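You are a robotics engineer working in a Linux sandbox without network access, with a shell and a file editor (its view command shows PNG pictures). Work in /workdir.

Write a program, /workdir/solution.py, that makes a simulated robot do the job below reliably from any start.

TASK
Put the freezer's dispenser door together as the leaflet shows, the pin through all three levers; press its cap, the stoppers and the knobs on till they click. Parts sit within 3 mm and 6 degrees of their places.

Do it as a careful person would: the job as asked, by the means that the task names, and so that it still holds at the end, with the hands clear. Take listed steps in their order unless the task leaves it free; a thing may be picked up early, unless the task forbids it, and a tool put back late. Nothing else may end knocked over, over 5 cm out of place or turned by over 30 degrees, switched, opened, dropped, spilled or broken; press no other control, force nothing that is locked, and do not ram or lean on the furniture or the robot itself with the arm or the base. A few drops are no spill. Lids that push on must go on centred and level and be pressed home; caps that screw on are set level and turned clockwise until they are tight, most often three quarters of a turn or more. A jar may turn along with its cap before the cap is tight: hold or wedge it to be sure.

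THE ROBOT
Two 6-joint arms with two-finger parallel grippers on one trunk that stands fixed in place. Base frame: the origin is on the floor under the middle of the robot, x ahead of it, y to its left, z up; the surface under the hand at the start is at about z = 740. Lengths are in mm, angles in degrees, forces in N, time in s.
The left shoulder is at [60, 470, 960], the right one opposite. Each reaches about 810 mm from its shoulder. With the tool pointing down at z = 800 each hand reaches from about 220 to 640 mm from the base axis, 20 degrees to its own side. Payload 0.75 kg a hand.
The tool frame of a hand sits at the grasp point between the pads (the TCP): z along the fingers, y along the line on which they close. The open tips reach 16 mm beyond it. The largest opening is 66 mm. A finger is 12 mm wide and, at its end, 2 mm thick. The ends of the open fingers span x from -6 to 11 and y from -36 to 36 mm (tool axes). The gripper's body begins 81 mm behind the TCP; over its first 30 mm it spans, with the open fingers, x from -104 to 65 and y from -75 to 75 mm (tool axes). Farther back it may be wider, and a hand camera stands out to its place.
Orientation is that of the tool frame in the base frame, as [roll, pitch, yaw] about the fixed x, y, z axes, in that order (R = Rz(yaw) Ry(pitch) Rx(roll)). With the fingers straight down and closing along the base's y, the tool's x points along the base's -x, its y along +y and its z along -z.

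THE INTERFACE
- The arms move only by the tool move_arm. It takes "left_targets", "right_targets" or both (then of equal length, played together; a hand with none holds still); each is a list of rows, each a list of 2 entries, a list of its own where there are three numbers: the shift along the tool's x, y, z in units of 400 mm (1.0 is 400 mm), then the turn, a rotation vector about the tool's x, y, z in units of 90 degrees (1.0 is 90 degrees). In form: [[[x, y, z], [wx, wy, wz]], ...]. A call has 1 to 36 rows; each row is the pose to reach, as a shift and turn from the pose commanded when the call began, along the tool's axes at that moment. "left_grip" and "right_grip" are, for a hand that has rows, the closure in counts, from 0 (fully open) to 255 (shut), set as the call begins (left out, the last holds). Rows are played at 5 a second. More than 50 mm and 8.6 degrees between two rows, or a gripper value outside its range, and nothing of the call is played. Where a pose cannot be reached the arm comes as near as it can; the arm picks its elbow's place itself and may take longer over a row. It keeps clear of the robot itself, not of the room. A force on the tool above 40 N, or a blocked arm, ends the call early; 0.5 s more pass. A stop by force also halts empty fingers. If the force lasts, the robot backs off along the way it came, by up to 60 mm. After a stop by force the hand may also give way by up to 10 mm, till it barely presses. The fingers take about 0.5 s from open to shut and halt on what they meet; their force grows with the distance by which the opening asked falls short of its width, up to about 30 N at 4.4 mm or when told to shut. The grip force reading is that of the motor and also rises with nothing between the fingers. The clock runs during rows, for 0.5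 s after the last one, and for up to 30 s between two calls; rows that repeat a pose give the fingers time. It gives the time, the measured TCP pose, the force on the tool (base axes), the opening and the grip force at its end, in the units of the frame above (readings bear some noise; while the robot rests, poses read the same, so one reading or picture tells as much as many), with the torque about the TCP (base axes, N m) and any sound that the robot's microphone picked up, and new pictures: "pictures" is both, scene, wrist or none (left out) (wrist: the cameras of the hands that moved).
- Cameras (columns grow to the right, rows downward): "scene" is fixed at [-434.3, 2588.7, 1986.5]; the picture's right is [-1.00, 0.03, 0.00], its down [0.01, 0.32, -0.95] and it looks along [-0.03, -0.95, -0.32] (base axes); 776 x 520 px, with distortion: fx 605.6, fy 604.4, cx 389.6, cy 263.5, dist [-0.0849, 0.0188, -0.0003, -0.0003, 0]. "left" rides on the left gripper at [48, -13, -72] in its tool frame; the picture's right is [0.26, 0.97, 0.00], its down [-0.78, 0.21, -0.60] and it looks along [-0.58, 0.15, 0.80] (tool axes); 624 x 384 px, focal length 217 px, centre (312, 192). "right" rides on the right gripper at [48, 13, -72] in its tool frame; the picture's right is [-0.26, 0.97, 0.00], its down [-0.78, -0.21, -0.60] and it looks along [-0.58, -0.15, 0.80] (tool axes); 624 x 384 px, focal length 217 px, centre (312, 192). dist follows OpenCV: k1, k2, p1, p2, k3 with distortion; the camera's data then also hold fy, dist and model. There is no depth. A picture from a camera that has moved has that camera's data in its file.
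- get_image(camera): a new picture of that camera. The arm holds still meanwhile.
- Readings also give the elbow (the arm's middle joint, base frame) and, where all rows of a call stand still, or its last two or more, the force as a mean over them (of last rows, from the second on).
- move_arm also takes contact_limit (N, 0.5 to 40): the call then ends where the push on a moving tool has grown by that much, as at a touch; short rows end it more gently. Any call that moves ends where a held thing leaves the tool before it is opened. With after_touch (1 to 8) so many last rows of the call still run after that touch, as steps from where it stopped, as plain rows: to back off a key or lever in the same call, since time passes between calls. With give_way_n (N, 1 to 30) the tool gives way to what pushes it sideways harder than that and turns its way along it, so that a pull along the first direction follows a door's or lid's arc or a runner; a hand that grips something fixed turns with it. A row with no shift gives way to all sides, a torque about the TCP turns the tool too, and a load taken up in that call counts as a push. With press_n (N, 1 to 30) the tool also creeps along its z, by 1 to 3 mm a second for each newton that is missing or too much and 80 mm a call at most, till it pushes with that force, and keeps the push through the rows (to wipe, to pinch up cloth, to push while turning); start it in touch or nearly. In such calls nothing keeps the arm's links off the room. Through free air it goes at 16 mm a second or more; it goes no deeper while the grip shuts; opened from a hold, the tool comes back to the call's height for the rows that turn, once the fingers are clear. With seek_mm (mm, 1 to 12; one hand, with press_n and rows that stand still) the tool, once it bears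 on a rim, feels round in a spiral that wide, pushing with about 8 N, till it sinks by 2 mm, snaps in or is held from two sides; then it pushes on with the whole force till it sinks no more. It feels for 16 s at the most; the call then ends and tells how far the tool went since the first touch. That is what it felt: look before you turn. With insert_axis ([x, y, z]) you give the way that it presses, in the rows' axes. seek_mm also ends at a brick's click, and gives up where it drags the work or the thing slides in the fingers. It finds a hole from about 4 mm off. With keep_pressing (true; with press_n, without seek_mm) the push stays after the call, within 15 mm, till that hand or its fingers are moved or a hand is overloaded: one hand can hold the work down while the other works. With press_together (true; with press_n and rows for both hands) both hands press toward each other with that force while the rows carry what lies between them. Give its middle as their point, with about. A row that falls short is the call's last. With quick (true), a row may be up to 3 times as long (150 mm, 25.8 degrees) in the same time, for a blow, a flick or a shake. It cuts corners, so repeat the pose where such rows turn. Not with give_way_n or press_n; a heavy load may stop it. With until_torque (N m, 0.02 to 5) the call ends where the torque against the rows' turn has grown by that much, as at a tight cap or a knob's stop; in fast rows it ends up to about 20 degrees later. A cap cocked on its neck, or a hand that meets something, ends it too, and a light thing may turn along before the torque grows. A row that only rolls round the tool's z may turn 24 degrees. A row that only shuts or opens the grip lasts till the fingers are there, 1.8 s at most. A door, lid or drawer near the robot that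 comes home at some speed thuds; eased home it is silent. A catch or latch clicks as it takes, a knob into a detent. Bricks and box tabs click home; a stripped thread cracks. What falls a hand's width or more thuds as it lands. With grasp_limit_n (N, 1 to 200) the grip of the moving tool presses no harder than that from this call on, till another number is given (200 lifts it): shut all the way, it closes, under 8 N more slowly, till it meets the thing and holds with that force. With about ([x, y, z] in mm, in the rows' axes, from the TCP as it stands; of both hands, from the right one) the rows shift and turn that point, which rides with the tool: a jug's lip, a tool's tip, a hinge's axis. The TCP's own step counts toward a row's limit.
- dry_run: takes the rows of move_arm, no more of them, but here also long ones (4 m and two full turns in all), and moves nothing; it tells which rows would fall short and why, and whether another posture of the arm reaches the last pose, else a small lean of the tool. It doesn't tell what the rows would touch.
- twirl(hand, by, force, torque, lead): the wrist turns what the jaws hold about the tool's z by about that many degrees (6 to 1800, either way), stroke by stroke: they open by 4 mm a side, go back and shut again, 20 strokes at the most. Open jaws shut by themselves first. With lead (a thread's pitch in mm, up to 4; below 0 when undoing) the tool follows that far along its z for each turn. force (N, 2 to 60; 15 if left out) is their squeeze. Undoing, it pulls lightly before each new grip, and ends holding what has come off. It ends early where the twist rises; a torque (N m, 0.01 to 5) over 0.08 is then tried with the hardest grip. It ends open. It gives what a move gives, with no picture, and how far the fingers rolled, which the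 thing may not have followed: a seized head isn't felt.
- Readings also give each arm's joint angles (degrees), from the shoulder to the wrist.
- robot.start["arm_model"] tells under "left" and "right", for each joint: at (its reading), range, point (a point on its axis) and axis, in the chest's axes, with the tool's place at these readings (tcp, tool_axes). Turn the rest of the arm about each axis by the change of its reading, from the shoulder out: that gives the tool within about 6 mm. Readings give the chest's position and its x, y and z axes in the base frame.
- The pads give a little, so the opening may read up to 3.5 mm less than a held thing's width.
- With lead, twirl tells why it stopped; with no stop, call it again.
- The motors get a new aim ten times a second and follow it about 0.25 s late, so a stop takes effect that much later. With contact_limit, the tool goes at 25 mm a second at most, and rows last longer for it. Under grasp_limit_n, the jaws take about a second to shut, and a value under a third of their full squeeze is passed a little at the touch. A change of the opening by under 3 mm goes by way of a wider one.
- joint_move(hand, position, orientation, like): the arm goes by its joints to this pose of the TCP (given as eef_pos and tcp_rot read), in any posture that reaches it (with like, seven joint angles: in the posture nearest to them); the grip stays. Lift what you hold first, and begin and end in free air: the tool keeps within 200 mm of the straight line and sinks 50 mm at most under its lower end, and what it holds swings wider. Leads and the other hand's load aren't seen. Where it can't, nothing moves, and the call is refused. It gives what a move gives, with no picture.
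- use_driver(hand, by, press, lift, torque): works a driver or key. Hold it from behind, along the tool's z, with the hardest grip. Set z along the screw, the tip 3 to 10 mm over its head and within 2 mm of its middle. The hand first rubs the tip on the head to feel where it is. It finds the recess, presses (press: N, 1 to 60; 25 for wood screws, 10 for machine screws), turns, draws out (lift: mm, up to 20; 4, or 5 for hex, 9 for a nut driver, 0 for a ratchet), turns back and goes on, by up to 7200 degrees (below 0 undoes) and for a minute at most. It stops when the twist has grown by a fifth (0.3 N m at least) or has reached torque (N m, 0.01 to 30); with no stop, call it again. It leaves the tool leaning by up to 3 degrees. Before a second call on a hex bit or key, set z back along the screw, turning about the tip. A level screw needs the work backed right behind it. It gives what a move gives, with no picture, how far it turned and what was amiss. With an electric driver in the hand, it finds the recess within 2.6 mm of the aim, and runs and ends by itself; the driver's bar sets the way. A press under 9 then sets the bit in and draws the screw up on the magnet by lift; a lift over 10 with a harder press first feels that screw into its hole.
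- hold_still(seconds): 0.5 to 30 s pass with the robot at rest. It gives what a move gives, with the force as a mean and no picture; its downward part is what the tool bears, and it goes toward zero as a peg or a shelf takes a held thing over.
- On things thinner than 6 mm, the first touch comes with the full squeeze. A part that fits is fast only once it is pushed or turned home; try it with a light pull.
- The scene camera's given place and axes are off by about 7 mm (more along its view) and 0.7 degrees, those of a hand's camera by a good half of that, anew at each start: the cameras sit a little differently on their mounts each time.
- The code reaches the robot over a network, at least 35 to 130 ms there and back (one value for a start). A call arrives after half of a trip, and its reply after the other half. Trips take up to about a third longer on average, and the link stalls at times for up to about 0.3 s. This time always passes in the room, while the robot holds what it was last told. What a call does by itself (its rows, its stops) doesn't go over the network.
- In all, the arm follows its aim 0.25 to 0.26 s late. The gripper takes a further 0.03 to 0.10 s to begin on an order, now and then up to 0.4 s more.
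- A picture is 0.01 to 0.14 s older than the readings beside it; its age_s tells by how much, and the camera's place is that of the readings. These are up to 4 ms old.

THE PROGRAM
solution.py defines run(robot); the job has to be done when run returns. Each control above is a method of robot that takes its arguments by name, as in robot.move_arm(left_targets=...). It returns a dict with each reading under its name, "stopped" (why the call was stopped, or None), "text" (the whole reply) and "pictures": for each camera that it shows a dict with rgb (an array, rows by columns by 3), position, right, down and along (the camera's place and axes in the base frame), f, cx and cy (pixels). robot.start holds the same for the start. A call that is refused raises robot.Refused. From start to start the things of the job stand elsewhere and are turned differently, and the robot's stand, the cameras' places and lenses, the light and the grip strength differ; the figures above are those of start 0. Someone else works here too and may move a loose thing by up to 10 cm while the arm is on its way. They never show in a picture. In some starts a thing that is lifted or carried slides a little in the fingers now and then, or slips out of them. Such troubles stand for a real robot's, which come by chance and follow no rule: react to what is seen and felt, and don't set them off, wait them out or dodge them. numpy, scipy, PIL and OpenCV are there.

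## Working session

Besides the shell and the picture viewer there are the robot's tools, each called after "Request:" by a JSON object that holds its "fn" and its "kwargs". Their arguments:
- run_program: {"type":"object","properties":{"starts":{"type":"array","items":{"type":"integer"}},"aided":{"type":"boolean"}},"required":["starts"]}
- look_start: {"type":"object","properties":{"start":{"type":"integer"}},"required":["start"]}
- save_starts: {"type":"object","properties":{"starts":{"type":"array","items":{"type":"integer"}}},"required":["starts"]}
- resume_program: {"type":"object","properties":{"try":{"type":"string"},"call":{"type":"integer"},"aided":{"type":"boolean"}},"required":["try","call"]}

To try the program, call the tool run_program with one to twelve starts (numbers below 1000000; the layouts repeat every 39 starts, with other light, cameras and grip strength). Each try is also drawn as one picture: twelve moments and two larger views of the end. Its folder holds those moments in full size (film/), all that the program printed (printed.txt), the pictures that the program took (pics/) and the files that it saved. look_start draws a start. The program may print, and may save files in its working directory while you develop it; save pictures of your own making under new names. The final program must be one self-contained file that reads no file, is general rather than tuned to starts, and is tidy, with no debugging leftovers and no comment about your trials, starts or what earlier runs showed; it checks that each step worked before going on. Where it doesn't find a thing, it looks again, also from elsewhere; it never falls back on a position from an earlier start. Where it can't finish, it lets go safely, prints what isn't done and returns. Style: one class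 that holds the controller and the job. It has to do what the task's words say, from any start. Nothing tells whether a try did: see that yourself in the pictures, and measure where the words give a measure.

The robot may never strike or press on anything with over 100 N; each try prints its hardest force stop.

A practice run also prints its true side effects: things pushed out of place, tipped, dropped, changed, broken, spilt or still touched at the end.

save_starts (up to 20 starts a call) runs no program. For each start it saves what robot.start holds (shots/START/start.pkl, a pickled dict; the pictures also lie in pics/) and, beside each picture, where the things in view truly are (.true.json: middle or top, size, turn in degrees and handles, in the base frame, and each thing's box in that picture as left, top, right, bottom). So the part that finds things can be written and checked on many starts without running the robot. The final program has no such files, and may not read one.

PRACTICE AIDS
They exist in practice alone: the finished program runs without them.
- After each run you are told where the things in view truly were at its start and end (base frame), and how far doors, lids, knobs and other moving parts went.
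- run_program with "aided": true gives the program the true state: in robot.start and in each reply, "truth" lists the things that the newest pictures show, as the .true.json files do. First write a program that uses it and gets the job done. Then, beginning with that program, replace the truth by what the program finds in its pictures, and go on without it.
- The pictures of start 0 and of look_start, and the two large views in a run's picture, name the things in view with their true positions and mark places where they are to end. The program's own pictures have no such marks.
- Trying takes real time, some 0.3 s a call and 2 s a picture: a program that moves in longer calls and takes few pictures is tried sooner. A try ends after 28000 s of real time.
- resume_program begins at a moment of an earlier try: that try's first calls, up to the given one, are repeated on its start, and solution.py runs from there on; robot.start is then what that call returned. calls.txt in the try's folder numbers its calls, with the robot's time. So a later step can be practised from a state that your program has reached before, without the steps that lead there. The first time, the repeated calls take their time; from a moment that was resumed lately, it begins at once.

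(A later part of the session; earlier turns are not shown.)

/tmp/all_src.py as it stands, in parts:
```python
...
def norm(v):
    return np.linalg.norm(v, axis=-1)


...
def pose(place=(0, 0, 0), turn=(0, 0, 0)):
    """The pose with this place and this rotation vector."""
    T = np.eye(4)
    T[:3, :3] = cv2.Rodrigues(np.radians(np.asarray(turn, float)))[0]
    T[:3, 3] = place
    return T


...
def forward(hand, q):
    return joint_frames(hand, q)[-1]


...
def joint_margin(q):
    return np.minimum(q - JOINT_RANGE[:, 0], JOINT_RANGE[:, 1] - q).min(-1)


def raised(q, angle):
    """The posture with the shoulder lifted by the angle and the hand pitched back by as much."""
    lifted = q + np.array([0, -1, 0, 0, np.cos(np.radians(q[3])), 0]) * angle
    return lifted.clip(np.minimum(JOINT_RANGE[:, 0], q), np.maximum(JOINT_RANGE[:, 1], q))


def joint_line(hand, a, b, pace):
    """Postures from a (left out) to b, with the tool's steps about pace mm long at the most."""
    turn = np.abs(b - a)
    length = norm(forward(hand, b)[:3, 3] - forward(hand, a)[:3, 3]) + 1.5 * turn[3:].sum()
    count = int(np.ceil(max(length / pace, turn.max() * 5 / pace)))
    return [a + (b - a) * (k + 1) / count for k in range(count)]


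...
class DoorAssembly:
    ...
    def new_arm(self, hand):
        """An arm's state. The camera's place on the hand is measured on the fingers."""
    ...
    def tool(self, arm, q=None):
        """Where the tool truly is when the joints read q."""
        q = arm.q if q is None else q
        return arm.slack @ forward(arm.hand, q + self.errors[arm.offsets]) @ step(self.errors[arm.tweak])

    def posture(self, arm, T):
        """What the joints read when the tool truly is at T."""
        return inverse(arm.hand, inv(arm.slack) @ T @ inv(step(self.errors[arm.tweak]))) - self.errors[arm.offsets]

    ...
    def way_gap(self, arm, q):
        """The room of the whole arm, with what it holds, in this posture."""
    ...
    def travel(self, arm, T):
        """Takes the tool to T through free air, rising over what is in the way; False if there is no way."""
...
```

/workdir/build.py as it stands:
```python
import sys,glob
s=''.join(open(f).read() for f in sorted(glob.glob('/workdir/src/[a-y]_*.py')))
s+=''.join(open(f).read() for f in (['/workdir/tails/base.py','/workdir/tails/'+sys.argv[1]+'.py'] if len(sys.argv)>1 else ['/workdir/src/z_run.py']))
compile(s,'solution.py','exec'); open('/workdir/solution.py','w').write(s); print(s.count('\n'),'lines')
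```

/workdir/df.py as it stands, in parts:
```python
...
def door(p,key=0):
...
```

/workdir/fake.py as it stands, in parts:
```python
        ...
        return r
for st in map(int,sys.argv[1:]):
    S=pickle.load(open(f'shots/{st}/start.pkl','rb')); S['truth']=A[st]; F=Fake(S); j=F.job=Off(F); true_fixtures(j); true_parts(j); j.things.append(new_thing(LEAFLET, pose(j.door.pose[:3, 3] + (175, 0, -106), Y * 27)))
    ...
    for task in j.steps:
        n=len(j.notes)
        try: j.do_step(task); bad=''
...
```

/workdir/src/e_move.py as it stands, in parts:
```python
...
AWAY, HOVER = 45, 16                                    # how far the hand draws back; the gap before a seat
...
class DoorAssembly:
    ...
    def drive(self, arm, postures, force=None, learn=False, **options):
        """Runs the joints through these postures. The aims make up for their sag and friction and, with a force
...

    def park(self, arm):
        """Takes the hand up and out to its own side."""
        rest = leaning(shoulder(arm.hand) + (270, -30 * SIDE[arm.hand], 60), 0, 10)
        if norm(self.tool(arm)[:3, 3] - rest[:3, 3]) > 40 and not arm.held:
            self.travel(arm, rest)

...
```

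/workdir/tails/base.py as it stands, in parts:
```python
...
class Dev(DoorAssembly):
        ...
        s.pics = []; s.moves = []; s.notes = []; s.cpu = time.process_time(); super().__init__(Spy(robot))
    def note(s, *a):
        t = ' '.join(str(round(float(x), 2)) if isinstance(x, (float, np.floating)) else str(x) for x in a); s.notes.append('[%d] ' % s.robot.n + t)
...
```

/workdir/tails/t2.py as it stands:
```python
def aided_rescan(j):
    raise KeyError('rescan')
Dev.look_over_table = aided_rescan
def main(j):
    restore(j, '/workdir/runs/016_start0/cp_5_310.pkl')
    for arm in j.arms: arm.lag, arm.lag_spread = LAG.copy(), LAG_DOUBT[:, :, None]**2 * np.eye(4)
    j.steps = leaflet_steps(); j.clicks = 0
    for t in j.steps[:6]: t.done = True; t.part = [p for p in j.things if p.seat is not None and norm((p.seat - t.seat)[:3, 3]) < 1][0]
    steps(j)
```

```bash
cd /workdir && python - <<'E'
import pickle,collections
A=pickle.load(open('allp.pkl','rb'))
want=collections.Counter({'draw valve':2,'twist valve':1,'prime stopper':2,'draw lever':3,'lever knob':3,'pin cap':1,'pivot pin':1})
for s in range(39):
    m=want-collections.Counter(t['name'] for t in A[s])
    if m: print(s,dict(m),end='; ')
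E
sed -i "s/        n=len(j.notes)/        n=len(j.notes)\n        if not j.loose(task): task.part=new_thing(task.kind.shape,j.seat_of(task),task.kind,task.colour); task.part.seat=task.seat; j.things.append(task.part); rep.append('-'); continue/" fake.py
(OMP_NUM_THREADS=1 python fake.py 0 1 2 3 4 5 > p0.txt 2>&1 & OMP_NUM_THREADS=1 python fake.py 6 7 8 9 10 11 > p1.txt 2>&1; wait); cat p0.txt p1.txt
```

```text
1 {'prime stopper': 1, 'pin cap': 1}; 2 {'prime stopper': 1}; 4 {'prime stopper': 1}; 8 {'draw valve': 1}; 9 {'prime stopper': 1}; 11 {'pin cap': 1}; 16 {'prime stopper': 1}; 19 {'lever knob': 1}; 24 {'prime stopper': 1}; 32 {'lever knob': 1}; 36 {'prime stopper': 1, 'lever knob': 1}; 37 {'lever knob': 1}; 0 vL0 vL0 vL1 sL3 sR2 lL0 lL0 lL4 pR9 cL3 kR1 kR0 kR0 margin 10.9 64 8s
1 vL0 vL0 vL1 sR9>L2 - lL0 lL1 lL5 pR9 - kR1 kL26 kR0 margin 3.9 208 15s
2 vL1 vL3 vR3 sL16 - lR0 lL3 lR7 pR9 cL3 kR0 kR0 kR0 margin 4.0 64 9s
3 vL3 vL9 vR5 sR5!there is no way to the seat sR11 lR1 lL6 lL9>R0 pR9 cR9!there is no way to the part kR1!there is no way to the part kR0 kR0 margin 1.6 73 13s
4 vL1 vL3 vL9>R0 sR2!there is no way to the seat - lL1 lL3 lL15!there is no room to set the part down pR9 cL3 kR0!there is no way to the part kR1 kR0 margin 4.7 126 16s
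5 vL0 vL0 vL3 sL3 sR8 lL0 lL0 l!no hand can get at the part pR9 cL3 kR5 kR2 kL1 margin 3.8 81 5s
6 vL0 vL0 vR0 sL9 sR3 lL0 lL1!there is no way to the part lL10!there is no way to the part pR9 cL3 kR10!there is no way to the part kR0!there is no way to the part kR0 margin 2.9 64 8s
7 vL0 vL3 vL2 sL2 sR2 lL0 lL0 lL1 pR9 cL3 kR1!there is no way to the part kR7!there is no way to the part kR0 margin 10.9 24 9s
8 vL0 vL0 - sR9>L2 sR2 lL0 lL0!there is no way to the part lL0!there is no way to the part pR9 cL5 kR2 kR4 kR0 margin 5.7 197 11s
9 vL1 vR1 vL9>R0 sR2!there is no way to the seat - lR0 lL3 lR3 pR9 cR9!there is no way to the part kR0 kR1 kR2 margin 9.7 197 8s
10 vL0 vL0 vL1 sR9>L2 sR5 lL0 lL0 lL1 pR7 cL3 kR4 kR2 kR1 margin 7.8 92 8s
11 vR0 vL3 vR0 sR3!there is no way to the seat sR3 lL0 lR1 lL8 pR9!there is no way to the part - kR0!there is no way to the part kR0 kR0 margin 9.3 142 7s
```

```bash
cd /workdir && python - <<'E'
s=open('fake.py').read()
s=s.replace("for st in map","""    def travel(s,arm,T):
        r=super().travel(arm,T)
        if not r and os.environ.get('DBG'):
            a,b=arm.q,s.posture(arm,T); print('   NOWAY',arm.hand,s.tool(arm)[:3,3]-s.door.pose[:3,3],T[:3,3]-s.door.pose[:3,3],a.round(),b.round(),'gaps %.1f %.1f'%(s.way_gap(arm,a),s.way_gap(arm,b)))
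            for up in (10,24):
                c=[a,raised(a,up),raised(b,up),b]; print('     ',up,[round(min(s.way_gap(arm,q) for q in joint_line(arm.hand,x,y,14) or [x]),1) for x,y in zip(c,c[1:])])
        return r
import os
for st in map""")
open('fake.py','w').write(s)
E
DBG=1 OMP_NUM_THREADS=1 python fake.py 3 6 7 8 11 2>&1 | cut -c1-230
```

```text
   NOWAY right [  33.4 -236.    -6.4] [ 7.7 83.  66.6] [ 19.  26. 104. -24.  24.  38.] [ 39.  49.  46.  18.  60. -38.] gaps 22.6 13.1
      10 [25, 25, np.float64(11.8)]
      24 [25, 25, np.float64(11.9)]
   NOWAY right [ -31.1 -130.9   10.3] [-144.5  -94.8  -38.2] [  5.  50.  97.  94.  87. -27.] [ 41.  22. 112.  -0.  36.   1.] gaps 17.4 25.0
      10 [np.float64(15.5), 25, 25]
      24 [np.float64(15.5), 25, 25]
   NOWAY right [ -31.1 -130.9   10.3] [-186.9 -163.   -25. ] [  5.  50.  97.  94.  87. -27.] [ 45.   9. 133. -32.  27.  73.] gaps 17.4 25.0
      10 [np.float64(15.5), 25, 25]
      24 [np.float64(15.5), 25, 25]
3 vL3 vL9 vR5 sR5!there is no way to the seat sR11 lR1 lL6 lL9>R0 pR9 cR9!there is no way to the part kR1!there is no way to the part kR0 kR0 margin 1.6 73 13s
   NOWAY left [-32.1  53.4  96.6] [ 31.2 221.3 -11.2] [-51.  43.  47.   9.  86. -67.] [ -33.   41.   72.   10.   71. -115.] gaps 11.9 11.3
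      10 [np.float64(9.4), 25, np.float64(10.7)]
      24 [np.float64(9.7), 25, np.float64(10.7)]
   NOWAY left [-32.1  53.4  96.6] [137.3 159.2 -16.4] [-51.  43.  47.   9.  86. -67.] [-30.  46.  69.  -0.  36.   1.] gaps 11.9 15.8
      10 [np.float64(9.4), 25, np.float64(15.8)]
      24 [np.float64(9.7), 25, np.float64(15.8)]
   NOWAY left [-32.1  53.4  96.6] [-140.  440.  174.] [-51.  43.  47.   9.  86. -67.] [ -7. -22. 121.   1.  72.  -8.] gaps 11.9 25.0
      10 [np.float64(9.4), 25, 25]
      24 [np.float64(9.7), 25, 25]
   NOWAY left [-32.1  53.4  96.6] [-140.  440.  174.] [-51.  43.  47.   9.  86. -67.] [ -7. -22. 121.   1.  72.  -8.] gaps 11.9 25.0
      10 [np.float64(9.4), 25, 25]
      24 [np.float64(9.7), 25, 25]
   NOWAY right [ -31.1 -128.9   10.3] [ 218.3 -261.5  -39.3] [ 20.  47. 104. 108.  80. -33.] [ 10.  54.  67.  63.  32. -85.] gaps 16.9 25.0
      10 [np.float64(12.0), 25, 25]
      24 [np.float64(12.1), 25, 25]
   NOWAY right [ -31.1 -128.9   10.3] [ -78.4 -175.6  -25. ] [ 20.  47. 104. 108.  80. -33.] [ 42.  21. 114.  -2.  25.   3.] gaps 16.9 25.0
      10 [np.float64(12.0), 25, 25]
      24 [np.float64(12.1), 25, 25]
6 vL0 vL0 vR0 sL9 sR3 lL0 lL1!there is no way to the part lL10!there is no way to the part pR9 cL3 kR10!there is no way to the part kR0!there is no way to the part kR0 margin 2.9 64 6s
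   NOWAY right [ -31.1 -128.9   10.3] [  74.2 -177.5  -28.4] [ 20.  47. 104. 108.  80. -33.] [ 28.  37.  89.  22.  28. -37.] gaps 16.9 25.0
      10 [np.float64(12.0), np.float64(13.6), 25]
      24 [np.float64(12.1), 25, 25]
   NOWAY right [ -31.1 -128.9   10.3] [ 113.7 -125.4  -39.3] [ 20.  47. 104. 108.  80. -33.] [ 20.  58.  59.  58.  57. -99.] gaps 16.9 25.0
      10 [np.float64(12.0), 25, 25]
      24 [np.float64(12.1), 25, 25]
7 vL0 vL3 vL2 sL2 sR2 lL0 lL0 lL1 pR9 cL3 kR1!there is no way to the part kR7!there is no way to the part kR0 margin 10.9 24 6s
   NOWAY left [-27.5  60.8  96.6] [185.3 353.2 -11.2] [-45.  23.  82.  -6.  67.  37.] [-5. 42. 71. -7. 60. 39.] gaps 11.5 11.3
      10 [np.float64(10.0), 25, np.float64(11.0)]
      24 [np.float64(10.2), 25, np.float64(11.1)]
   NOWAY left [-27.5  60.8  96.6] [-113.6  173.8  -11.2] [-45.  23.  82.  -6.  67.  37.] [-41.  10. 125. -11.  38.  50.] gaps 11.5 11.3
      10 [np.float64(10.0), 25, np.float64(10.0)]
      24 [np.float64(10.2), 25, np.float64(9.8)]
8 vL0 vL0 - sR9>L2 sR2 lL0 lL0!there is no way to the part lL0!there is no way to the part pR9 cL5 kR2 kR4 kR0 margin 5.7 197 9s
   NOWAY right [-152.6 -109.2   -3. ] [ 8.1 84.4 66.7] [ 40.   8. 129.  23.  28. -51.] [ 44.  46.  49.  10.  68. -30.] gaps 25.0 13.3
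      10 [25, 25, np.float64(11.2)]
      24 [25, 25, np.float64(11.2)]
   NOWAY right [-31.8   2.4  96.6] [-140. -340.  174.] [ 48.  35.  61. -10.  81.  73.] [  7. -22. 121.  -1.  72.   8.] gaps 10.8 25.0
      10 [np.float64(8.5), 25, 25]
      24 [np.float64(8.6), 25, 25]
   NOWAY right [-31.8   2.4  96.6] [-140. -340.  174.] [ 48.  35.  61. -10.  81.  73.] [  7. -22. 121.  -1.  72.   8.] gaps 10.8 25.0
      10 [np.float64(8.5), 25, 25]
      24 [np.float64(8.6), 25, 25]
   NOWAY right [-31.8   2.4  96.6] [ -96.2 -266.2  -35.9] [ 48.  35.  61. -10.  81.  73.] [ 10.  30. 104.  15.  75.  94.] gaps 12.3 25.0
      10 [np.float64(9.6), 25, 25]
      24 [np.float64(9.7), 25, 25]
   NOWAY right [-31.8   2.4  96.6] [ 139.2 -255.8  -23.2] [ 48.  35.  61. -10.  81.  73.] [12. 44. 69. -1. 57.  4.] gaps 17.7 25.0
      10 [np.float64(15.0), 25, 25]
      24 [np.float64(15.0), 25, 25]
11 vR0 vL3 vR0 sR3!there is no way to the seat sR3 lL0 lR1 lL8 pR9!there is no way to the part - kR0!there is no way to the part kR0 kR0 margin 9.3 142 6s
```

```bash
cd /workdir && python - <<'E'
s=open('src/e_move.py').read()
a=s.index('    def travel('); b=s.index('    def park(')
s=s[:a]+'''    def exits(self, arm, q):
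        """Ways from this posture up into the open, each a cost and a list of postures."""
        backed = self.posture(arm, self.tool(arm, q) @ pose(-Z * AWAY))
        ways = [(angle, [q, raised(q, angle)]) for angle in (0, 5, 10, 16, 24, 34)]
        if joint_margin(backed) > 0 and np.abs(backed - q).max() < 40:
            ways += [(angle + 7, [q, backed, raised(backed, angle)]) for angle in (0, 8, 16, 28)]
        return ways

    def travel(self, arm, T):
        """Takes the tool to T through free air, rising over what is in the way; False if there is no way. The room
        that the arm needs grows from either end of the way."""
        arm.slack = np.eye(4)
        start, goal = arm.q, self.posture(arm, T)
        ends = [(forward(arm.hand, q)[:3, 3], self.way_gap(arm, q)) for q in (start, goal)]

        def postures(corners, pace):
            return [q for a, b in zip(corners, corners[1:]) for q in joint_line(arm.hand, a, b, pace)]

        def clear(corners, share):
            for q in postures(corners, 14):
                place = forward(arm.hand, q)[:3, 3]
                needed = min(share * min(22, 0.8 * gap + norm(place - end) / 12) for end, gap in ends)
                if self.way_gap(arm, q) < min(needed, *(gap - 1 if gap < 4 else np.inf for _, gap in ends)):
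                    return False
            return True

        for share in (1, 0.7, 0.4):
            outs, ins = ([way for way in self.exits(arm, q) if clear(way[1], share)] for q in (start, goal))
            for (_, out), (_, back) in sorted(itertools.product(outs, ins), key=lambda pair: pair[0][0] + pair[1][0]):
                if clear([out[-1], back[-1]], share):
                    if not self.drive(arm, postures(out + back[::-1], 35) or [goal]):
                        raise RuntimeError("the arm was stopped on its way")
                    return True
        return False

'''+s[b:]
open('src/e_move.py','w').write(s)
E
(DBG=1 OMP_NUM_THREADS=1 python fake.py $(seq 0 2 38) > p0.txt 2>&1 & DBG=1 OMP_NUM_THREADS=1 python fake.py $(seq 1 2 38) > p1.txt 2>&1; wait); cat p0.txt p1.txt | cut -c1-200
```

```text
0 vL0 vL0 vL1 sL3 sR2 lL0 lL0 lL4 pR9 cL3 kR1 kR0 kR0 margin 10.9 64 14s
2 vL1 vL3 vR3 sL16 - lR0 lL3 lR7 pR9 cL3 kR0 kR0 kR0 margin 4.0 64 15s
4 vL1 vL3 vL9>R0 sR2 - lL1 lL3 lL15>R0 pR9 cL3 kR0 kR1 kR0 margin 4.7 137 20s
6 vL0 vL0 vR0 sL9 sR3 lL0 lL1 lL10>R0 pR9 cL3 kR10 kR0 kR0 margin 2.9 64 21s
8 vL0 vL0 - sR9>L2 sR2 lL0 lL0 lL0 pR9 cL5 kR2 kR4 kR0 margin 5.3 153 23s
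10 vL0 vL0 vL1 sR9>L2 sR5 lL0 lL0 lL1 pR7 cL3 kR4 kR2 kR1 margin 7.8 92 19s
12 vR0 vR1 vR6 sR1 sR22 lL1 lR4 lL9>R0 pR9!the fingers missed the part cL3 kR0 kR2 kR0 margin 3.2 121 36s
14 vL0 vL1 vL4 sL2 sR2 lR0 lL2 lL3 pR9 cL3 kR0 kL2 kR0 margin 6.5 138 17s
16 vR0 vL9>R0 vL10>R0 sR2 - lR0 lR1 lR5 pR8 cL5 kR0 kR0 kR0 margin 5.7 153 16s
18 vR0 vR0 vR0 sR1 sR2 lL2 lR5 lL9>R0 pR9 cL3 kR0 kR1 kR0 margin 6.7 121 18s
20 vL0 vR0 vR4 sR9>L2 sR9 lL0 lL0 lL2 pR9 cL4 kR1 kR0 kR0 margin 3.4 101 19s
22 vL0 vL0 vL0 sL9 sR3 lL0 lL5 lL5 pR8 cL3 kR1 kL0 kR0 margin 2.3 142 16s
24 vL0 vL0 vR1 sR3 - lL0 lL1 lL9>R0 pR8 cL4 kR0 kR0 kR0 margin 1.8 215 18s
26 vL1 vR0 vR3 sL4 s!no hand can get at the part lL0 lL3 lL9>R0 pR9 cL3 kR25 k!no hand can get at the part kR0 margin 2.1 210 24s
28 vL0 vL0 vL1 sR17>L2 s!no hand can get at the part lL0 lL0 lL10>R1 pR9 cL3 kL2 kR3 kR1 margin 1.4 65 22s
30 vR1 vL4 vL9>R0 sR2 sR2 lL1 lR1 lR1 pR7 cL4 kR4 kR0 kR0 margin 8.0 232 17s
32 vR1 vR3 vL9>R0 sR2 sL19>R2 lL1 lL6 lL9>R0 pR9 cR11>L6 kR0 kR21 - margin 1.1 101 47s
34 vL1 vR4 vL9>R0 sR1 sR2 lR1 lR2 lR5 pR9 cL3 kL7 k!no hand can get at the part kR0 margin 2.9 233 19s
36 vR0 vL0 vL2 sR2 - lL0 lL0 lL2 pR9 cR24>L6 kR0 kR0 - margin 1.6 173 22s
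38 vL0 vL0 vL2 sR2 sR2 lL0 lR1 lL5 pR9 cR10>L6 kR0 kR0 kR1 margin 8.1 47 29s
1 vL0 vL0 vL1 sR9>L2 - lL0 lL1 lL5 pR9 - kR1 kL26 kR0 margin 3.9 208 17s
3 vL3 vL9 vR5 sR5 sR11 lR1 lL6 lL9>R0 pR9 cR9>L6 kR1 kR0 kR0 margin 1.6 84 22s
5 vL0 vL0 vL3 sL3 sR8 lL0 lL0 l!no hand can get at the part pR9 cL3 kR5 kR2 kL1 margin 3.8 81 12s
7 vL0 vL3 vL2 sL2 sR2 lL0 lL0 lL1 pR9 cL3 kR1 kR7 kR0 margin 3.6 233 16s
9 vL1 vR1 vL9>R0 sR2 - lR0 lL3 lR3 pR9 cR9>L6 kR0 kR1 kR2 margin 9.7 249 22s
11 vR0 vL3 vR0 sR3 sR3 lL0 lR1 lL8 pR9 - kR0 kR0 kR0 margin 9.3 154 15s
13 vL0 vL0 vL5 sR2 sR2 lL0 lL1 lL2 pR9 cR19>L6 kR0 kL0 kR0 margin 1.5 191 28s
15 vL0 vL0 vL7 sR9>L2 sR3 lL0 lL0 lL13>R0 pR9 cL3 kR4 k!no hand can get at the part kR1 margin 4.5 105 27s
17 vL0 vL1 vL1 sR5 sR2 lL1 lL0 lR1 pR9 cL3 kR0 kR6 kR0 margin 1.4 235 16s
19 vR0 vL9 vL9>R0 sL4 sR2 lL1 lL4 lL23>R0 pR9 cL3 kR3 k!no hand can get at the part - margin 3.1 158 21s
21 vL1 vL6 vL9>R0 sR2 sR2 lL1 lL2 lL9>R0 pR9 cL3 kR0 kR5 kR0 margin 1.8 263 19s
23 vL1 vR3 vL10>R0 sR2 sR2 lL1 lR2 lR7 pR9 cL3 kR1 kR24 kR0 margin -0.0 155 18s
25 vL1 vR0 vL9>R0 sR7 sR21 lL0 lL3 lL9>R0 pR9 cL3 kR0 kR1 kR5 margin 3.5 101 31s
27 vL1 vL3 vL9>R0 sR3 sR2 lL0 lR1 lR17 pR9 cR10>L6 kR9 kR0 kR0 margin 1.8 246 33s
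29 vL1 vL3 vR2 sR2 sR2 lL1 lL10>R0 lL12 pR9 cL3 kR0 kR0 kR7 margin 1.0 158 23s
31 vL0 vL0 vL2 sR2 sR8 lL0 lL1 lL2 pR8 cL3 kR0 kR0 kR0 margin 6.5 84 19s
33 vR2 vR2 vL9>R0 sR2 sR2 lR0 lL9>R0 lL11>R0 pR9 cL3 kR10 kR0 kR0 margin 5.7 266 25s
35 vL1 vL3 vR3 sR2 sR2 lR0 lL3 lL9 pR9 cL3 k!no hand can get at the part kR13 kR0 margin 1.2 218 17s
37 vL0 vL0 vL0 sL7 sR2 lL1 lR1 lL1 pR9 cL3 kR4 kR1 - margin 4.1 64 13s
```

```bash
cd /workdir
python build.py t2
```

```text
1437 lines
```

Request:
{"fn": "resume_program", "kwargs": {"try": "016_start0", "call": 310, "aided": true}}

```text
start 0: the program crashed; ended at 473 s after 0 calls; force stops 0; side effects: none; picture: runs/017_start0/film.png
truly, at the start (base frame, mm): draw valve middle [541.0, 178.0, 784.0], turned 156.0 degrees; draw lever middle [661.0, 234.0, 785.0], turned -46.0 degrees; twist valve middle [565.0, 367.0, 784.0], turned -74.0 degrees; draw lever middle [461.0, 257.0, 785.0], turned -121.0 degrees; draw valve middle [522.0, 282.0, 784.0], turned 99.0 degrees; draw lever middle [313.0, 282.0, 785.0], turned -40.0 degrees; pivot pin middle [345.0, -226.0, 762.0], turned 0.0 degrees; lever knob middle [621.0, -230.0, 761.0], turned 145.0 degrees; lever knob middle [428.0, -201.0, 761.0], turned 148.0 degrees; lever knob middle [587.0, -360.0, 761.0], turned -145.0 degrees; prime stopper middle [594.0, 123.0, 764.0], turned 110.0 degrees; prime stopper middle [606.0, -309.0, 764.0], turned 151.0 degrees; pin cap middle [447.0, 406.0, 752.0], turned -20.0 degrees; dispenser door middle [469.0, 0.0, 809.0], turned -90.0 degrees
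truly, at the end (base frame, mm): draw valve middle [470.0, -55.0, 828.0], turned 125.0 degrees; draw lever middle [661.0, 234.0, 785.0], turned -46.0 degrees; twist valve middle [470.0, 0.0, 828.0], turned -122.0 degrees; draw lever middle [461.0, 257.0, 785.0], turned -121.0 degrees; draw valve middle [470.0, 55.0, 828.0], turned 59.0 degrees; draw lever middle [452.0, 55.0, 891.0], turned -90.0 degrees; pivot pin middle [345.0, -226.0, 762.0], turned 0.0 degrees; lever knob middle [621.0, -230.0, 761.0], turned 145.0 degrees; lever knob middle [428.0, -201.0, 761.0], turned 148.0 degrees; lever knob middle [587.0, -360.0, 761.0], turned -145.0 degrees; prime stopper middle [478.0, 84.0, 840.0], turned 15.0 degrees; prime stopper middle [478.0, -84.0, 840.0], turned 83.0 degrees; pin cap middle [447.0, 406.0, 752.0], turned -20.0 degrees; dispenser door middle [469.0, 0.0, 809.0], turned -90.0 degrees; leaflet middle [790.0, -77.0, 873.0], turned -96.0 degrees
Traceback (most recent call last):
  File "solution.py", line 1377, in run
    job = Dev(robot)
  File "solution.py", line 1349, in __init__
    s.pics = []; s.moves = []; s.notes = []; s.cpu = time.process_time(); super().__init__(Spy(robot))
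                                                                          ~~~~~~~~~~~~~~~~^^^^^^^^^^^^
  File "solution.py", line 649, in __init__
    self.left, self.right = self.arms = [self.new_arm(hand) for hand in HANDS]
                                         ~~~~~~~~~~~~^^^^^^
  File "solution.py", line 657, in new_arm
    picture = start["pictures"][hand]
              ~~~~~~~~~~~~~~~~~^^^^^^
KeyError: 'right'
```

```bash
cd /workdir && python - <<'E'
s=open('tails/base.py').read()
s=s.replace("    def note(s, *a):","    def new_arm(s, hand):\n        return super().new_arm(hand) if s.robot.start['time'] == 0 else Record(hand=hand)\n    def note(s, *a):")
open('tails/base.py','w').write(s)
E
python build.py t2
```

```text
1439 lines
```

Request:
{"fn": "resume_program", "kwargs": {"try": "016_start0", "call": 310, "aided": true}}

```text
start 0: the program ran to its end; ended at 927 s after 275 calls; force stops 0; side effects: none; picture: runs/018_start0/film.png
truly, at the start (base frame, mm): draw valve middle [541.0, 178.0, 784.0], turned 156.0 degrees; draw lever middle [661.0, 234.0, 785.0], turned -46.0 degrees; twist valve middle [565.0, 367.0, 784.0], turned -74.0 degrees; draw lever middle [461.0, 257.0, 785.0], turned -121.0 degrees; draw valve middle [522.0, 282.0, 784.0], turned 99.0 degrees; draw lever middle [313.0, 282.0, 785.0], turned -40.0 degrees; pivot pin middle [345.0, -226.0, 762.0], turned 0.0 degrees; lever knob middle [621.0, -230.0, 761.0], turned 145.0 degrees; lever knob middle [428.0, -201.0, 761.0], turned 148.0 degrees; lever knob middle [587.0, -360.0, 761.0], turned -145.0 degrees; prime stopper middle [594.0, 123.0, 764.0], turned 110.0 degrees; prime stopper middle [606.0, -309.0, 764.0], turned 151.0 degrees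; pin cap middle [447.0, 406.0, 752.0], turned -20.0 degrees; dispenser door middle [469.0, 0.0, 809.0], turned -90.0 degrees
truly, at the end (base frame, mm): draw valve middle [470.0, -56.0, 828.0], turned 125.0 degrees; draw lever middle [452.0, -56.0, 891.0], turned -89.0 degrees; twist valve middle [470.0, 0.0, 828.0], turned -121.0 degrees; draw lever middle [452.0, 0.0, 891.0], turned -91.0 degrees; draw valve middle [470.0, 55.0, 828.0], turned 59.0 degrees; draw lever middle [452.0, 55.0, 891.0], turned -90.0 degrees; pivot pin middle [436.0, -5.0, 857.0], turned -180.0 degrees; lever knob middle [444.0, 55.0, 942.0], turned 178.0 degrees; lever knob middle [444.0, 0.0, 942.0], turned 157.0 degrees; lever knob middle [444.0, -56.0, 942.0], turned -113.0 degrees; prime stopper middle [478.0, 84.0, 840.0], turned 15.0 degrees; prime stopper middle [478.0, -84.0, 840.0], turned 84.0 degrees; pin cap middle [436.0, 90.0, 857.0], turned 0.0 degrees; dispenser door middle [469.0, 0.0, 809.0], turned -90.0 degrees; leaflet middle [790.0, -77.0, 873.0], turned -96.0 degrees
calls 275 pics 43 cpu 40
```

```bash
cd /workdir && cut -c1-120 runs/018_start0/notes.txt; grep -v -i "no picture" runs/018_start0/texts.txt | cut -d' ' -f3- | sed 's/[0-9.]\+/N/g' | sort | uniq -c | sort -rn | head; grep -i -E "click|hear|sound" runs/018_start0/texts.txt
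```

```text
[0] PLAN steel left 0.25 [447.3 265.2] tilt 10.0 head -55.0
[3] fit steel 0.54 217.77 0.59 [-1.6  2.1 -0.3  0.1  0.1  0.4]
[10] fit steel 0.54 100.77 0.28 [ 0.2 -0.6  0.4 -0.4  0.1 -0.2]
[12] door left True [ 0.5 -0.   0.2 -0.  -0.1 -0. ] 2.0
[12] fit steel 0.62 131.44 0.36 [-0.1  0.1  0.4  0.2 -0.2  1.1]
[15] door left True [ 0.6  0.  -0.2 -0.2 -0.1 -0.1] 3.03
[15] fit steel 0.62 137.74 1.71 [-1.2  0.2  0.2  0.1  0.8 -0.6]
[15] lined [-6.5  0.4  0.4]
[16] push 0 10.17 [-4.5, 6.3, -1.6] [-10.2   0.6   1.4]
[17] push 0 7.97 [-5.4, 8.8, -2.2] [-8.   0.1  1. ]
[18] push 0 4.78 [-6.2, 7.9, -2.3] [-4.8  0.2  0.5]
[19] push 0 1.49 [-6.5, 8.3, -1.1] [-1.5 -0.   0.5]
[20] push 0 0.39 [-5.9, 8.5, -1.8] [-0.4 -0.1  0.5]
[21] push 0 39.41 [-6.1, 9.0, -2.4] [-39.4   0.7   0.8]
[22] push 0 30.33 [-6.7, 8.9, -3.0] [-30.3   0.5   0.3]
[23] push 0 21.25 [-7.4, 9.2, -2.9] [-21.3   0.3   0.3]
[24] push 0 12.07 [-7.3, 9.5, -2.7] [-12.1   0.3   0.8]
[25] push 0 2.69 [-8.1, 11.0, -2.8] [-2.7 -0.1  0.9]
[26] push 0 0.6 [-8.2, 11.1, -3.4] [-0.6 -0.2  0.3]
[27] push 0 0.3 [8.6, -11.7, -1.1] [-0.3 -0.  -1.3]
[28] door left True [-0.1 -0.  -0.1  0.  -0.   0. ] 0.2
[28] fit steel 0.66 135.49 0.65 [ 0.7 -0.1  0.1  0.  -0.7  0.6]
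[32] door left True [ 0.6  0.2 -0.   0.   0.3  0.1] 4.0
[32] fit steel 0.64 191.05 0.43 [-0.2 -0.4  0.1 -0.1 -0.1 -0.1]
[32] RESULT middle lever [-0.2 -0.4  0.1 -0.1 -0.1 -0.1] False
[32] PLAN steel left 2.05 [649.5 222.9] tilt 30.0 head 20.0
[35] fit steel 0.52 223.47 1.18 [ 3.3  2.  -0.5 -0.1 -0.  -0.8]
[40] fit steel 0.56 166.96 0.79 [-0.6 -0.9 -0.1 -0.2  0.4  3.4]
[42] door left True [-0.4 -0.6  0.1  0.  -0.  -0.2] 1.94
[42] fit steel 0.54 176.58 1.33 [-0.8 -0.2 -2.  -0.   0.3  2.9]
[49] door left True [-0.2 -0.  -0.2  0.   0.   0. ] 0.81
[49] fit steel 0.56 176.61 0.03 [-0.2  0.   0.1 -0.   0.1  0. ]
[52] lined [-4.1 -0.2 -0.5]
[53] push 0 7.1 [-4.6, 8.3, -2.7] [-7.1 -0.4  1.5]
[54] push 0 2.72 [-5.6, 8.1, -1.7] [-2.7 -0.6  0.6]
[55] push 0 -1.17 [-3.8, 7.5, -1.2] [ 1.2  0.8 -0.1]
[56] push 0 36.96 [-5.6, 8.7, -1.5] [-37.   -0.4   0.1]
[57] push 0 25.89 [-6.5, 8.9, -2.6] [-25.9   0.    0.6]
[58] push 0 15.72 [-5.8, 8.8, -2.4] [-15.7  -0.3   0.3]
[59] push 0 4.86 [-6.1, 9.6, -2.3] [-4.9  0.   0.2]
[60] push 0 -0.62 [-7.0, 9.6, -2.3] [ 0.6 -0.1  1. ]
[61] door left True [ 0.6  0.3 -0.3 -0.2 -0.  -0. ] 2.86
[61] fit steel 0.58 130.62 0.56 [-0.6  0.1  0.3 -0.1  0.2 -0.4]
[65] door left True [ 0.1  0.2 -0.1 -0.1 -0.1  0.1] 0.72
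[65] fit steel 0.58 176.59 0.25 [ 0.  -0.3  0.1 -0.1  0.2  0. ]
[65] RESULT right lever [ 0.  -0.3  0.1 -0.1  0.2  0. ] False
[65] PLAN steel right 8.83 [ 345. -128.] tilt 10.2 head -87.15
[69] fit steel 0.63 100.42 0.65 [ 3.2 -0.2  0.3 -0.  -0.   0. ]
[74] fit steel 0.66 56.0 0.05 [ 0.1 -1.2  0.2 -0.7 -0.  -0. ]
[78] door right False
[78] door left True [-0.2  0.1  0.3  0.2  0.1  0.2] 1.29
[78] fit steel 0.46 189.68 0.81 [ 0.   0.9 -1.7  0.1  0.1 -0. ]
[82] door right False
[82] door left True [-0.   0.  -0.1  0.   0.1  0.1] 0.25
[82] fit steel 0.47 190.98 0.04 [ 0.1  0.8  0.3  0.4 -0.1 -0. ]
[84] lined [-0.6 -4.1 -0.2]
[85] push 0 7.7 [-4.8, -4.0, -0.3] [-0.2 -7.7 -0.5]
[86] push 0 3.98 [-3.6, -4.2, -1.1] [-0.2 -4.  -0.1]
[87] push 0 0.46 [-4.8, -4.1, -2.0] [-0.3 -0.5  0.2]
[88] push 0 0.36 [-5.0, -3.1, -0.2] [-0.1 -0.4  0.3]
[90] push 0 86.11 [-4.3, -4.4, -0.5] [ -0.2 -86.1  -0.7]
[91] push 0 75.87 [-6.2, -4.9, -0.4] [  0.1 -75.9  -0.1]
[92] push 0 66.23 [-5.1, -3.6, -0.3] [ -0.3 -66.2  -0.1]
[93] push 0 56.49 [-3.6, -4.7, -1.8] [ -0.1 -56.5  -0.6]
[94] push 0 46.36 [-4.5, -3.8, -0.8] [ -0.5 -46.4  -0.5]
[95] push 0 37.23 [-3.6, -5.3, -0.8] [ -0.7 -37.2  -0.6]
[96] push 0 28.21 [-4.9, -5.6, -1.3] [ -0.2 -28.2  -0.4]
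[97] push 0 18.6 [-3.9, -4.3, -0.1] [ -0.2 -18.6  -0.5]
[98] push 0 9.99 [-4.1, -5.7, -1.1] [ -0.3 -10.   -0.3]
[99] push 0 0.58 [-5.2, -5.4, -0.4] [-0.1 -0.6 -0.5]
[100] push 0 0.37 [-0.4, -0.9, -2.5] [-0.2 -0.4 -0.2]
[107] push 0 69.48 [-4.9, -2.9, 1.4] [  1.  -69.5  -0.5]
[108] push 0 62.36 [-4.4, -3.0, 2.2] [  1.  -62.4  -0.8]
[109] push 0 54.53 [-4.8, -2.2, 2.8] [  2.  -54.5  -1.9]
[110] push 0 46.49 [-3.7, -2.7, 2.3] [  1.6 -46.5  -1.2]
[111] push 0 37.66 [-4.5, -3.1, 1.4] [  0.5 -37.7  -0.9]
[112] push 0 30.03 [-5.3, -2.9, 1.9] [  1.8 -30.   -1.2]
[113] push 0 21.18 [-4.5, -3.1, 2.9] [  1.4 -21.2  -1.4]
[114] push 0 12.75 [-6.2, -3.0, 2.1] [  0.9 -12.7  -1.7]
[115] push 0 4.53 [-3.3, -2.1, 2.2] [ 1.2 -4.5 -1.5]
[116] push 0 3.24 [-4.4, -4.5, 1.6] [ 1.5 -3.2 -2.5]
[117] push 5 3.04 [-2.0, -7.3, -3.6] [ 1.5 -3.  -2.6]
[118] push 10 3.03 [-1.8, -12.4, -4.9] [ 1.6 -3.  -2.6]
[119] push 15 2.93 [-5.5, -18.6, -1.7] [ 1.8 -2.9 -2.5]
[120] push 20 2.73 [1.5, -20.5, -6.2] [ 1.9 -2.7 -2.6]
[123] door right True [-0.  -1.   0.2  0.   0.1 -0.1] 2.63
[123] fit steel 0.61 30.0 0.05 [ 0.  -0.  -0.6  0.1 -0.1  0. ]
[123] RESULT pin [ 0.  -0.  -0.6  0.1 -0.1  0. ] False
[123] PLAN green left 3.33 [447. 406.] tilt 20.0 head 24.0
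[127] fit green 0.63 60.0 1.46 [-0.7  2.4 -1.2  0.  -0.  -0. ]
[134] fit green 0.59 40.0 0.26 [ 0.8  0.2  0.2  0.1 -0.6  0. ]
[139] push 0 7.8 [-5.2, -3.2, 1.9] [-0.2 -7.8 -0.4]
[140] push 0 5.49 [-5.4, -5.5, 3.0] [-0.6 -5.5 -0.3]
[141] push 0 5.39 [-7.4, -7.3, 2.3] [ 0.2 -5.4 -0.7]
[142] push 8 5.3 [-6.1, -13.5, 1.9] [ 0.4 -5.3 -0.9]
[143] push 16 5.1 [-3.9, -21.7, 0.5] [ 0.4 -5.1 -1. ]
[144] push 24 5.0 [-9.7, -30.3, 2.6] [ 0.4 -5.  -1.1]
[145] door left True [-0.5  0.5  0.5 -0.2 -0.  -0.1] 1.58
[145] fit steel 0.35 12.0 0.15 [ 0.1 -0.1 -1.1 -0.   0.   0. ]
[145] fit green 0.58 42.0 0.24 [-0.3 -0.3  0.1 -0.1 -0.1  0. ]
[153] door left True [-0.3 -0.   0.3 -0.2 -0.1 -0. ] 0.79
[153] fit steel 0.34 4.0 0.07 [ 0.2 -0.  -0.   0.   0.1 -0. ]
[153] fit green 0.52 43.0 0.3 [-0.1 -0.2  0.3 -0.1 -0.   0. ]
[156] lined [0.1 3.9 0.1]
[157] push 0 7.32 [-4.1, 2.2, 2.0] [-1.2  7.3 -0.3]
[158] push 0 3.72 [-4.4, 1.7, 2.4] [-0.6  3.7  0.2]
[159] push 0 0.32 [-4.0, 1.8, 2.2] [ 0.3  0.3 -0.3]
[160] push 0 0.22 [-4.6, 3.0, 2.9] [-0.2  0.2 -0.5]
[161] push 0 4.63 [-7.4, 6.8, 4.3] [ 0.5  4.6 -1.1]
[162] push 7 4.33 [-4.4, 11.1, -0.2] [ 0.8  4.3 -0.8]
[163] push 14 3.33 [0.4, 16.4, -0.7] [ 0.9  3.3 -0.4]
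[169] door left True [-0.1 -0.8  0.1 -0.1 -0.   0.1] 2.93
[169] fit steel 0.0 0.0 0.0 [0. 0. 0. 0. 0. 0.]
[169] fit green 0.65 44.0 0.45 [ 0.1 -0.1 -1.8  0.1 -0.3 -0. ]
[169] RESULT cap [ 0.1 -0.1 -1.8  0.1 -0.3 -0. ] False
[169] PLAN cream right 0.83 [ 621. -230.] tilt 30.0 head 24.0
[173] fit cream 0.64 85.89 2.29 [3.2 2.4 1.4 0.  0.  0. ]
[180] fit cream 0.55 74.66 0.57 [-0.7  0.3  0.1  0.1  0.8 -0.1]
[182] door right False
[182] fit steel 0.59 133.55 0.93 [ 0.1 -0.5 -0.2 -0.7  0.3 -0.1]
[182] fit cream 0.52 74.66 0.13 [ 0.1  0.1 -0.1  0.1 -0.1 -0. ]
[185] door right False
[185] fit steel 0.64 126.79 0.31 [-0.1 -0.2 -0.2  0.2 -0.2  0.3]
[185] fit cream 0.53 74.66 0.03 [-0.  -0.   0.  -0.1 -0.1  0. ]
[185] lined [0.3 0.4 4.7]
[186] push 0 9.57 [7.6, 10.0, 0.4] [ 0.7 -0.4  9.6]
[187] push 0 8.85 [1.0, 1.0, 0.9] [ 0.5 -1.   8.9]
[188] push 4 4.64 [3.0, 2.7, 1.9] [-0.3 -1.2  4.6]
[189] push 2.0 3.86 [1.7, 4.4, 2.1] [-0.3 -0.5  3.9]
[195] door right False
[195] door left True [-0.3 -0.5  0.  -0.1 -0.   0.1] 1.6
[195] fit steel 0.58 287.49 1.05 [ 0.1  0.1  0.7  0.1 -0.  -0.1]
[195] fit cream 0.45 133.33 0.06 [ 0.4  0.1 -0.1  0.1 -0.7  0.1]
[199] door right False
[199] door left True [-0.2 -0.5 -0.  -0.1 -0.1  0.1] 1.16
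[199] fit steel 0.58 289.75 0.29 [-0.   0.1 -0.3 -0.  -0.1 -0.4]
[199] fit cream 0.44 138.77 0.77 [ 0.1 -0.  -0.5 -0.5  1.8  0. ]
[199] lined [-0.3  0.7  3.3]
[200] push 0 5.95 [8.6, 10.7, 0.7] [0.9 0.2 6. ]
[201] push 0 3.67 [7.5, 10.0, 1.3] [0.5 0.1 3.7]
[202] push 0 -1.65 [-2.5, -4.4, 0.8] [ 0.5 -0.2 -1.6]
[204] push 0 0.26 [7.7, 10.2, 1.5] [ 0.  -0.   0.3]
[205] push 0 3.88 [6.7, 7.3, 0.5] [0.  0.5 3.9]
[206] push 7 2.37 [5.1, 5.0, 7.8] [0.4 0.2 2.4]
[207] push 7 2.38 [4.1, 5.9, 9.5] [0.7 0.4 2.4]
[208] push 14 2.38 [5.7, 6.6, 14.7] [0.5 0.2 2.4]
[209] push 21 2.38 [4.5, 4.7, 25.0] [0.6 0.  2.4]
[210] push 28 2.28 [-2.2, -3.9, 25.3] [0.6 0.1 2.3]
[214] door right False
[214] fit steel 0.6 114.51 0.34 [-0.6 -0.  -0.1  0.3  0.1  0.5]
[214] fit cream 0.6 87.94 0.72 [-0.5 -0.1 -0.9 -0.3 -0.  -0. ]
[214] RESULT cream knob [-0.   0.3 -0.8 -0.3 -0.  -0. ] False
[214] PLAN pink right 0.21 [ 428. -201.] tilt 20.0 head 40.0
[217] fit pink 0.6 88.05 0.88 [ 2.4  1.9  0.6  0.   0.  -0.3]
[222] fit pink 0.54 79.94 1.03 [ 0.9 -0.4  0.7 -0.2 -1.1  0.2]
[224] door right True [-0.2 -1.2  0.1 -0.  -0.  -0. ] 5.6
[224] fit steel 0.6 138.99 1.22 [ 0.   0.4 -0.  -0.3  0.4  1. ]
[224] fit pink 0.56 80.0 0.2 [ 0.3  0.2 -0.6  0.1 -0.1 -0. ]
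[227] door right True [-0.2 -0.9  0.2 -0.  -0.  -0. ] 2.99
[227] fit steel 0.64 131.65 0.13 [-0.2  0.  -0.  -0.2  0.3  0.2]
[227] fit pink 0.58 80.0 0.06 [ 0.1  0.  -0.  -0.   0.1 -0. ]
[227] lined [ 0.6 -0.2  4.7]
[228] push 0 7.19 [8.5, 9.8, 0.4] [-0.2 -0.7  7.2]
[229] push 0 5.1 [2.3, 4.4, 2.3] [ 0.  -1.3  5.1]
[230] push 0 1.21 [2.0, 1.6, 1.8] [-0.8 -0.1  1.2]
[231] push 0 -2.0 [2.9, 3.2, 0.9] [-0.5  0.1 -2. ]
[232] push 0 2.9 [7.6, 9.9, 1.7] [-0.7 -0.2  2.9]
[233] push 0 2.0 [6.8, 8.7, 1.5] [-0.8  0.   2. ]
[234] push 4 0.1 [6.9, 8.4, 2.8] [-1.2 -1.   0.1]
[235] push 0 3.71 [1.3, 1.1, 7.1] [-0.5 -0.8  3.7]
[236] push 7 3.93 [0.7, -0.6, 12.3] [0.7 0.3 3.9]
[237] push 14 3.71 [-0.3, -0.3, 18.4] [-0.2 -0.9  3.7]
[238] push 21 3.61 [2.9, 3.7, 26.3] [-0.6 -1.3  3.6]
[239] push 28 3.61 [-2.3, -4.0, 26.7] [-0.7 -1.3  3.6]
[243] door right True [-0.3  0.4 -0.6 -0.1 -0.  -0. ] 2.12
[243] fit steel 0.58 101.45 0.34 [ 0.2  0.3  0.   0.4 -0.1 -0.2]
[243] fit pink 0.58 87.41 0.82 [-0.4 -0.3 -1.  -0.3  0.1  0.1]
[243] RESULT pink knob [-0.5 -0.  -1.1 -0.3  0.1  0.1] False
[243] PLAN brown right 0.0 [ 587. -360.] tilt 10.0 head 8.0
[246] fit brown 0.61 80.99 2.06 [ 4.7  2.9 -0.   0.   0.1  0.4]
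[251] fit brown 0.61 77.0 0.39 [-0.8 -0.2  1.1  0.2  0.1 -0.1]
[253] door right True [ 0.7  0.2  0.5  0.2 -0.   0.1] 5.05
[253] fit steel 0.64 121.18 0.58 [ 0.3  0.4 -0.  -0.  -0.1  0.6]
[253] fit brown 0.59 77.0 0.05 [-0.1  0.1  0.1  0.1  0.  -0. ]
[256] door right True [ 0.2  0.3 -0.3 -0.1 -0.  -0. ] 0.76
[256] fit steel 0.64 111.68 1.09 [-0.3 -0.5 -0.  -0.5  0.6 -0.1]
[256] fit brown 0.55 77.0 0.03 [ 0.  -0.   0.  -0.  -0.1  0. ]
[259] lined [-0.4  0.3  4. ]
[260] push 0 10.27 [7.2, 8.6, 2.0] [ 0.2  0.8 10.3]
[261] push 4 7.15 [5.8, 7.6, 2.7] [-1.1 -0.5  7.1]
[262] push 4 4.73 [-1.1, -2.4, 0.8] [-1.3 -1.2  4.7]
[263] push 4 -0.06 [6.8, 7.7, 1.8] [-0.9 -0.2 -0.1]
[264] push 0 1.15 [7.8, 9.2, 0.5] [0.  0.2 1.2]
[265] push 0 1.15 [8.0, 8.1, 1.7] [0.  0.2 1.2]
[266] push 4 -0.34 [7.2, 7.9, 4.3] [-0.8 -0.5 -0.3]
[267] push 0 3.45 [-7.7, -8.0, 2.7] [-0.6 -0.4  3.4]
[268] push 7 3.46 [6.2, 6.0, 7.9] [-0.7 -0.5  3.5]
[269] push 14 3.37 [2.9, 3.0, 19.4] [-0.5 -0.7  3.4]
[270] push 21 3.45 [-5.5, -6.8, 18.8] [-0.3 -0.6  3.5]
[271] push 28 3.26 [-0.4, -1.1, 25.0] [-0.5 -1.2  3.3]
[275] door right True [ 0.   0.3 -0.2 -0.1  0.  -0.1] 0.53
[275] fit steel 0.62 88.43 0.36 [-0.4 -0.4 -0.1  0.1 -0.1  0.1]
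[275] fit brown 0.56 79.21 1.64 [-0.5 -0.5 -2.3 -0.1  0.  -0.1]
[275] RESULT brown knob [ 0.   0.  -2.3 -0.1  0.  -0.1] False
    144 right joints allow a turn about the tool's z of: [N, -N]
     88 left joints allow a turn about the tool's z of: [N, -N]
      4 heard: snap
[163] TEXT heard: snap
[206] TEXT heard: snap
[235] TEXT heard: snap
[267] TEXT heard: snap
```

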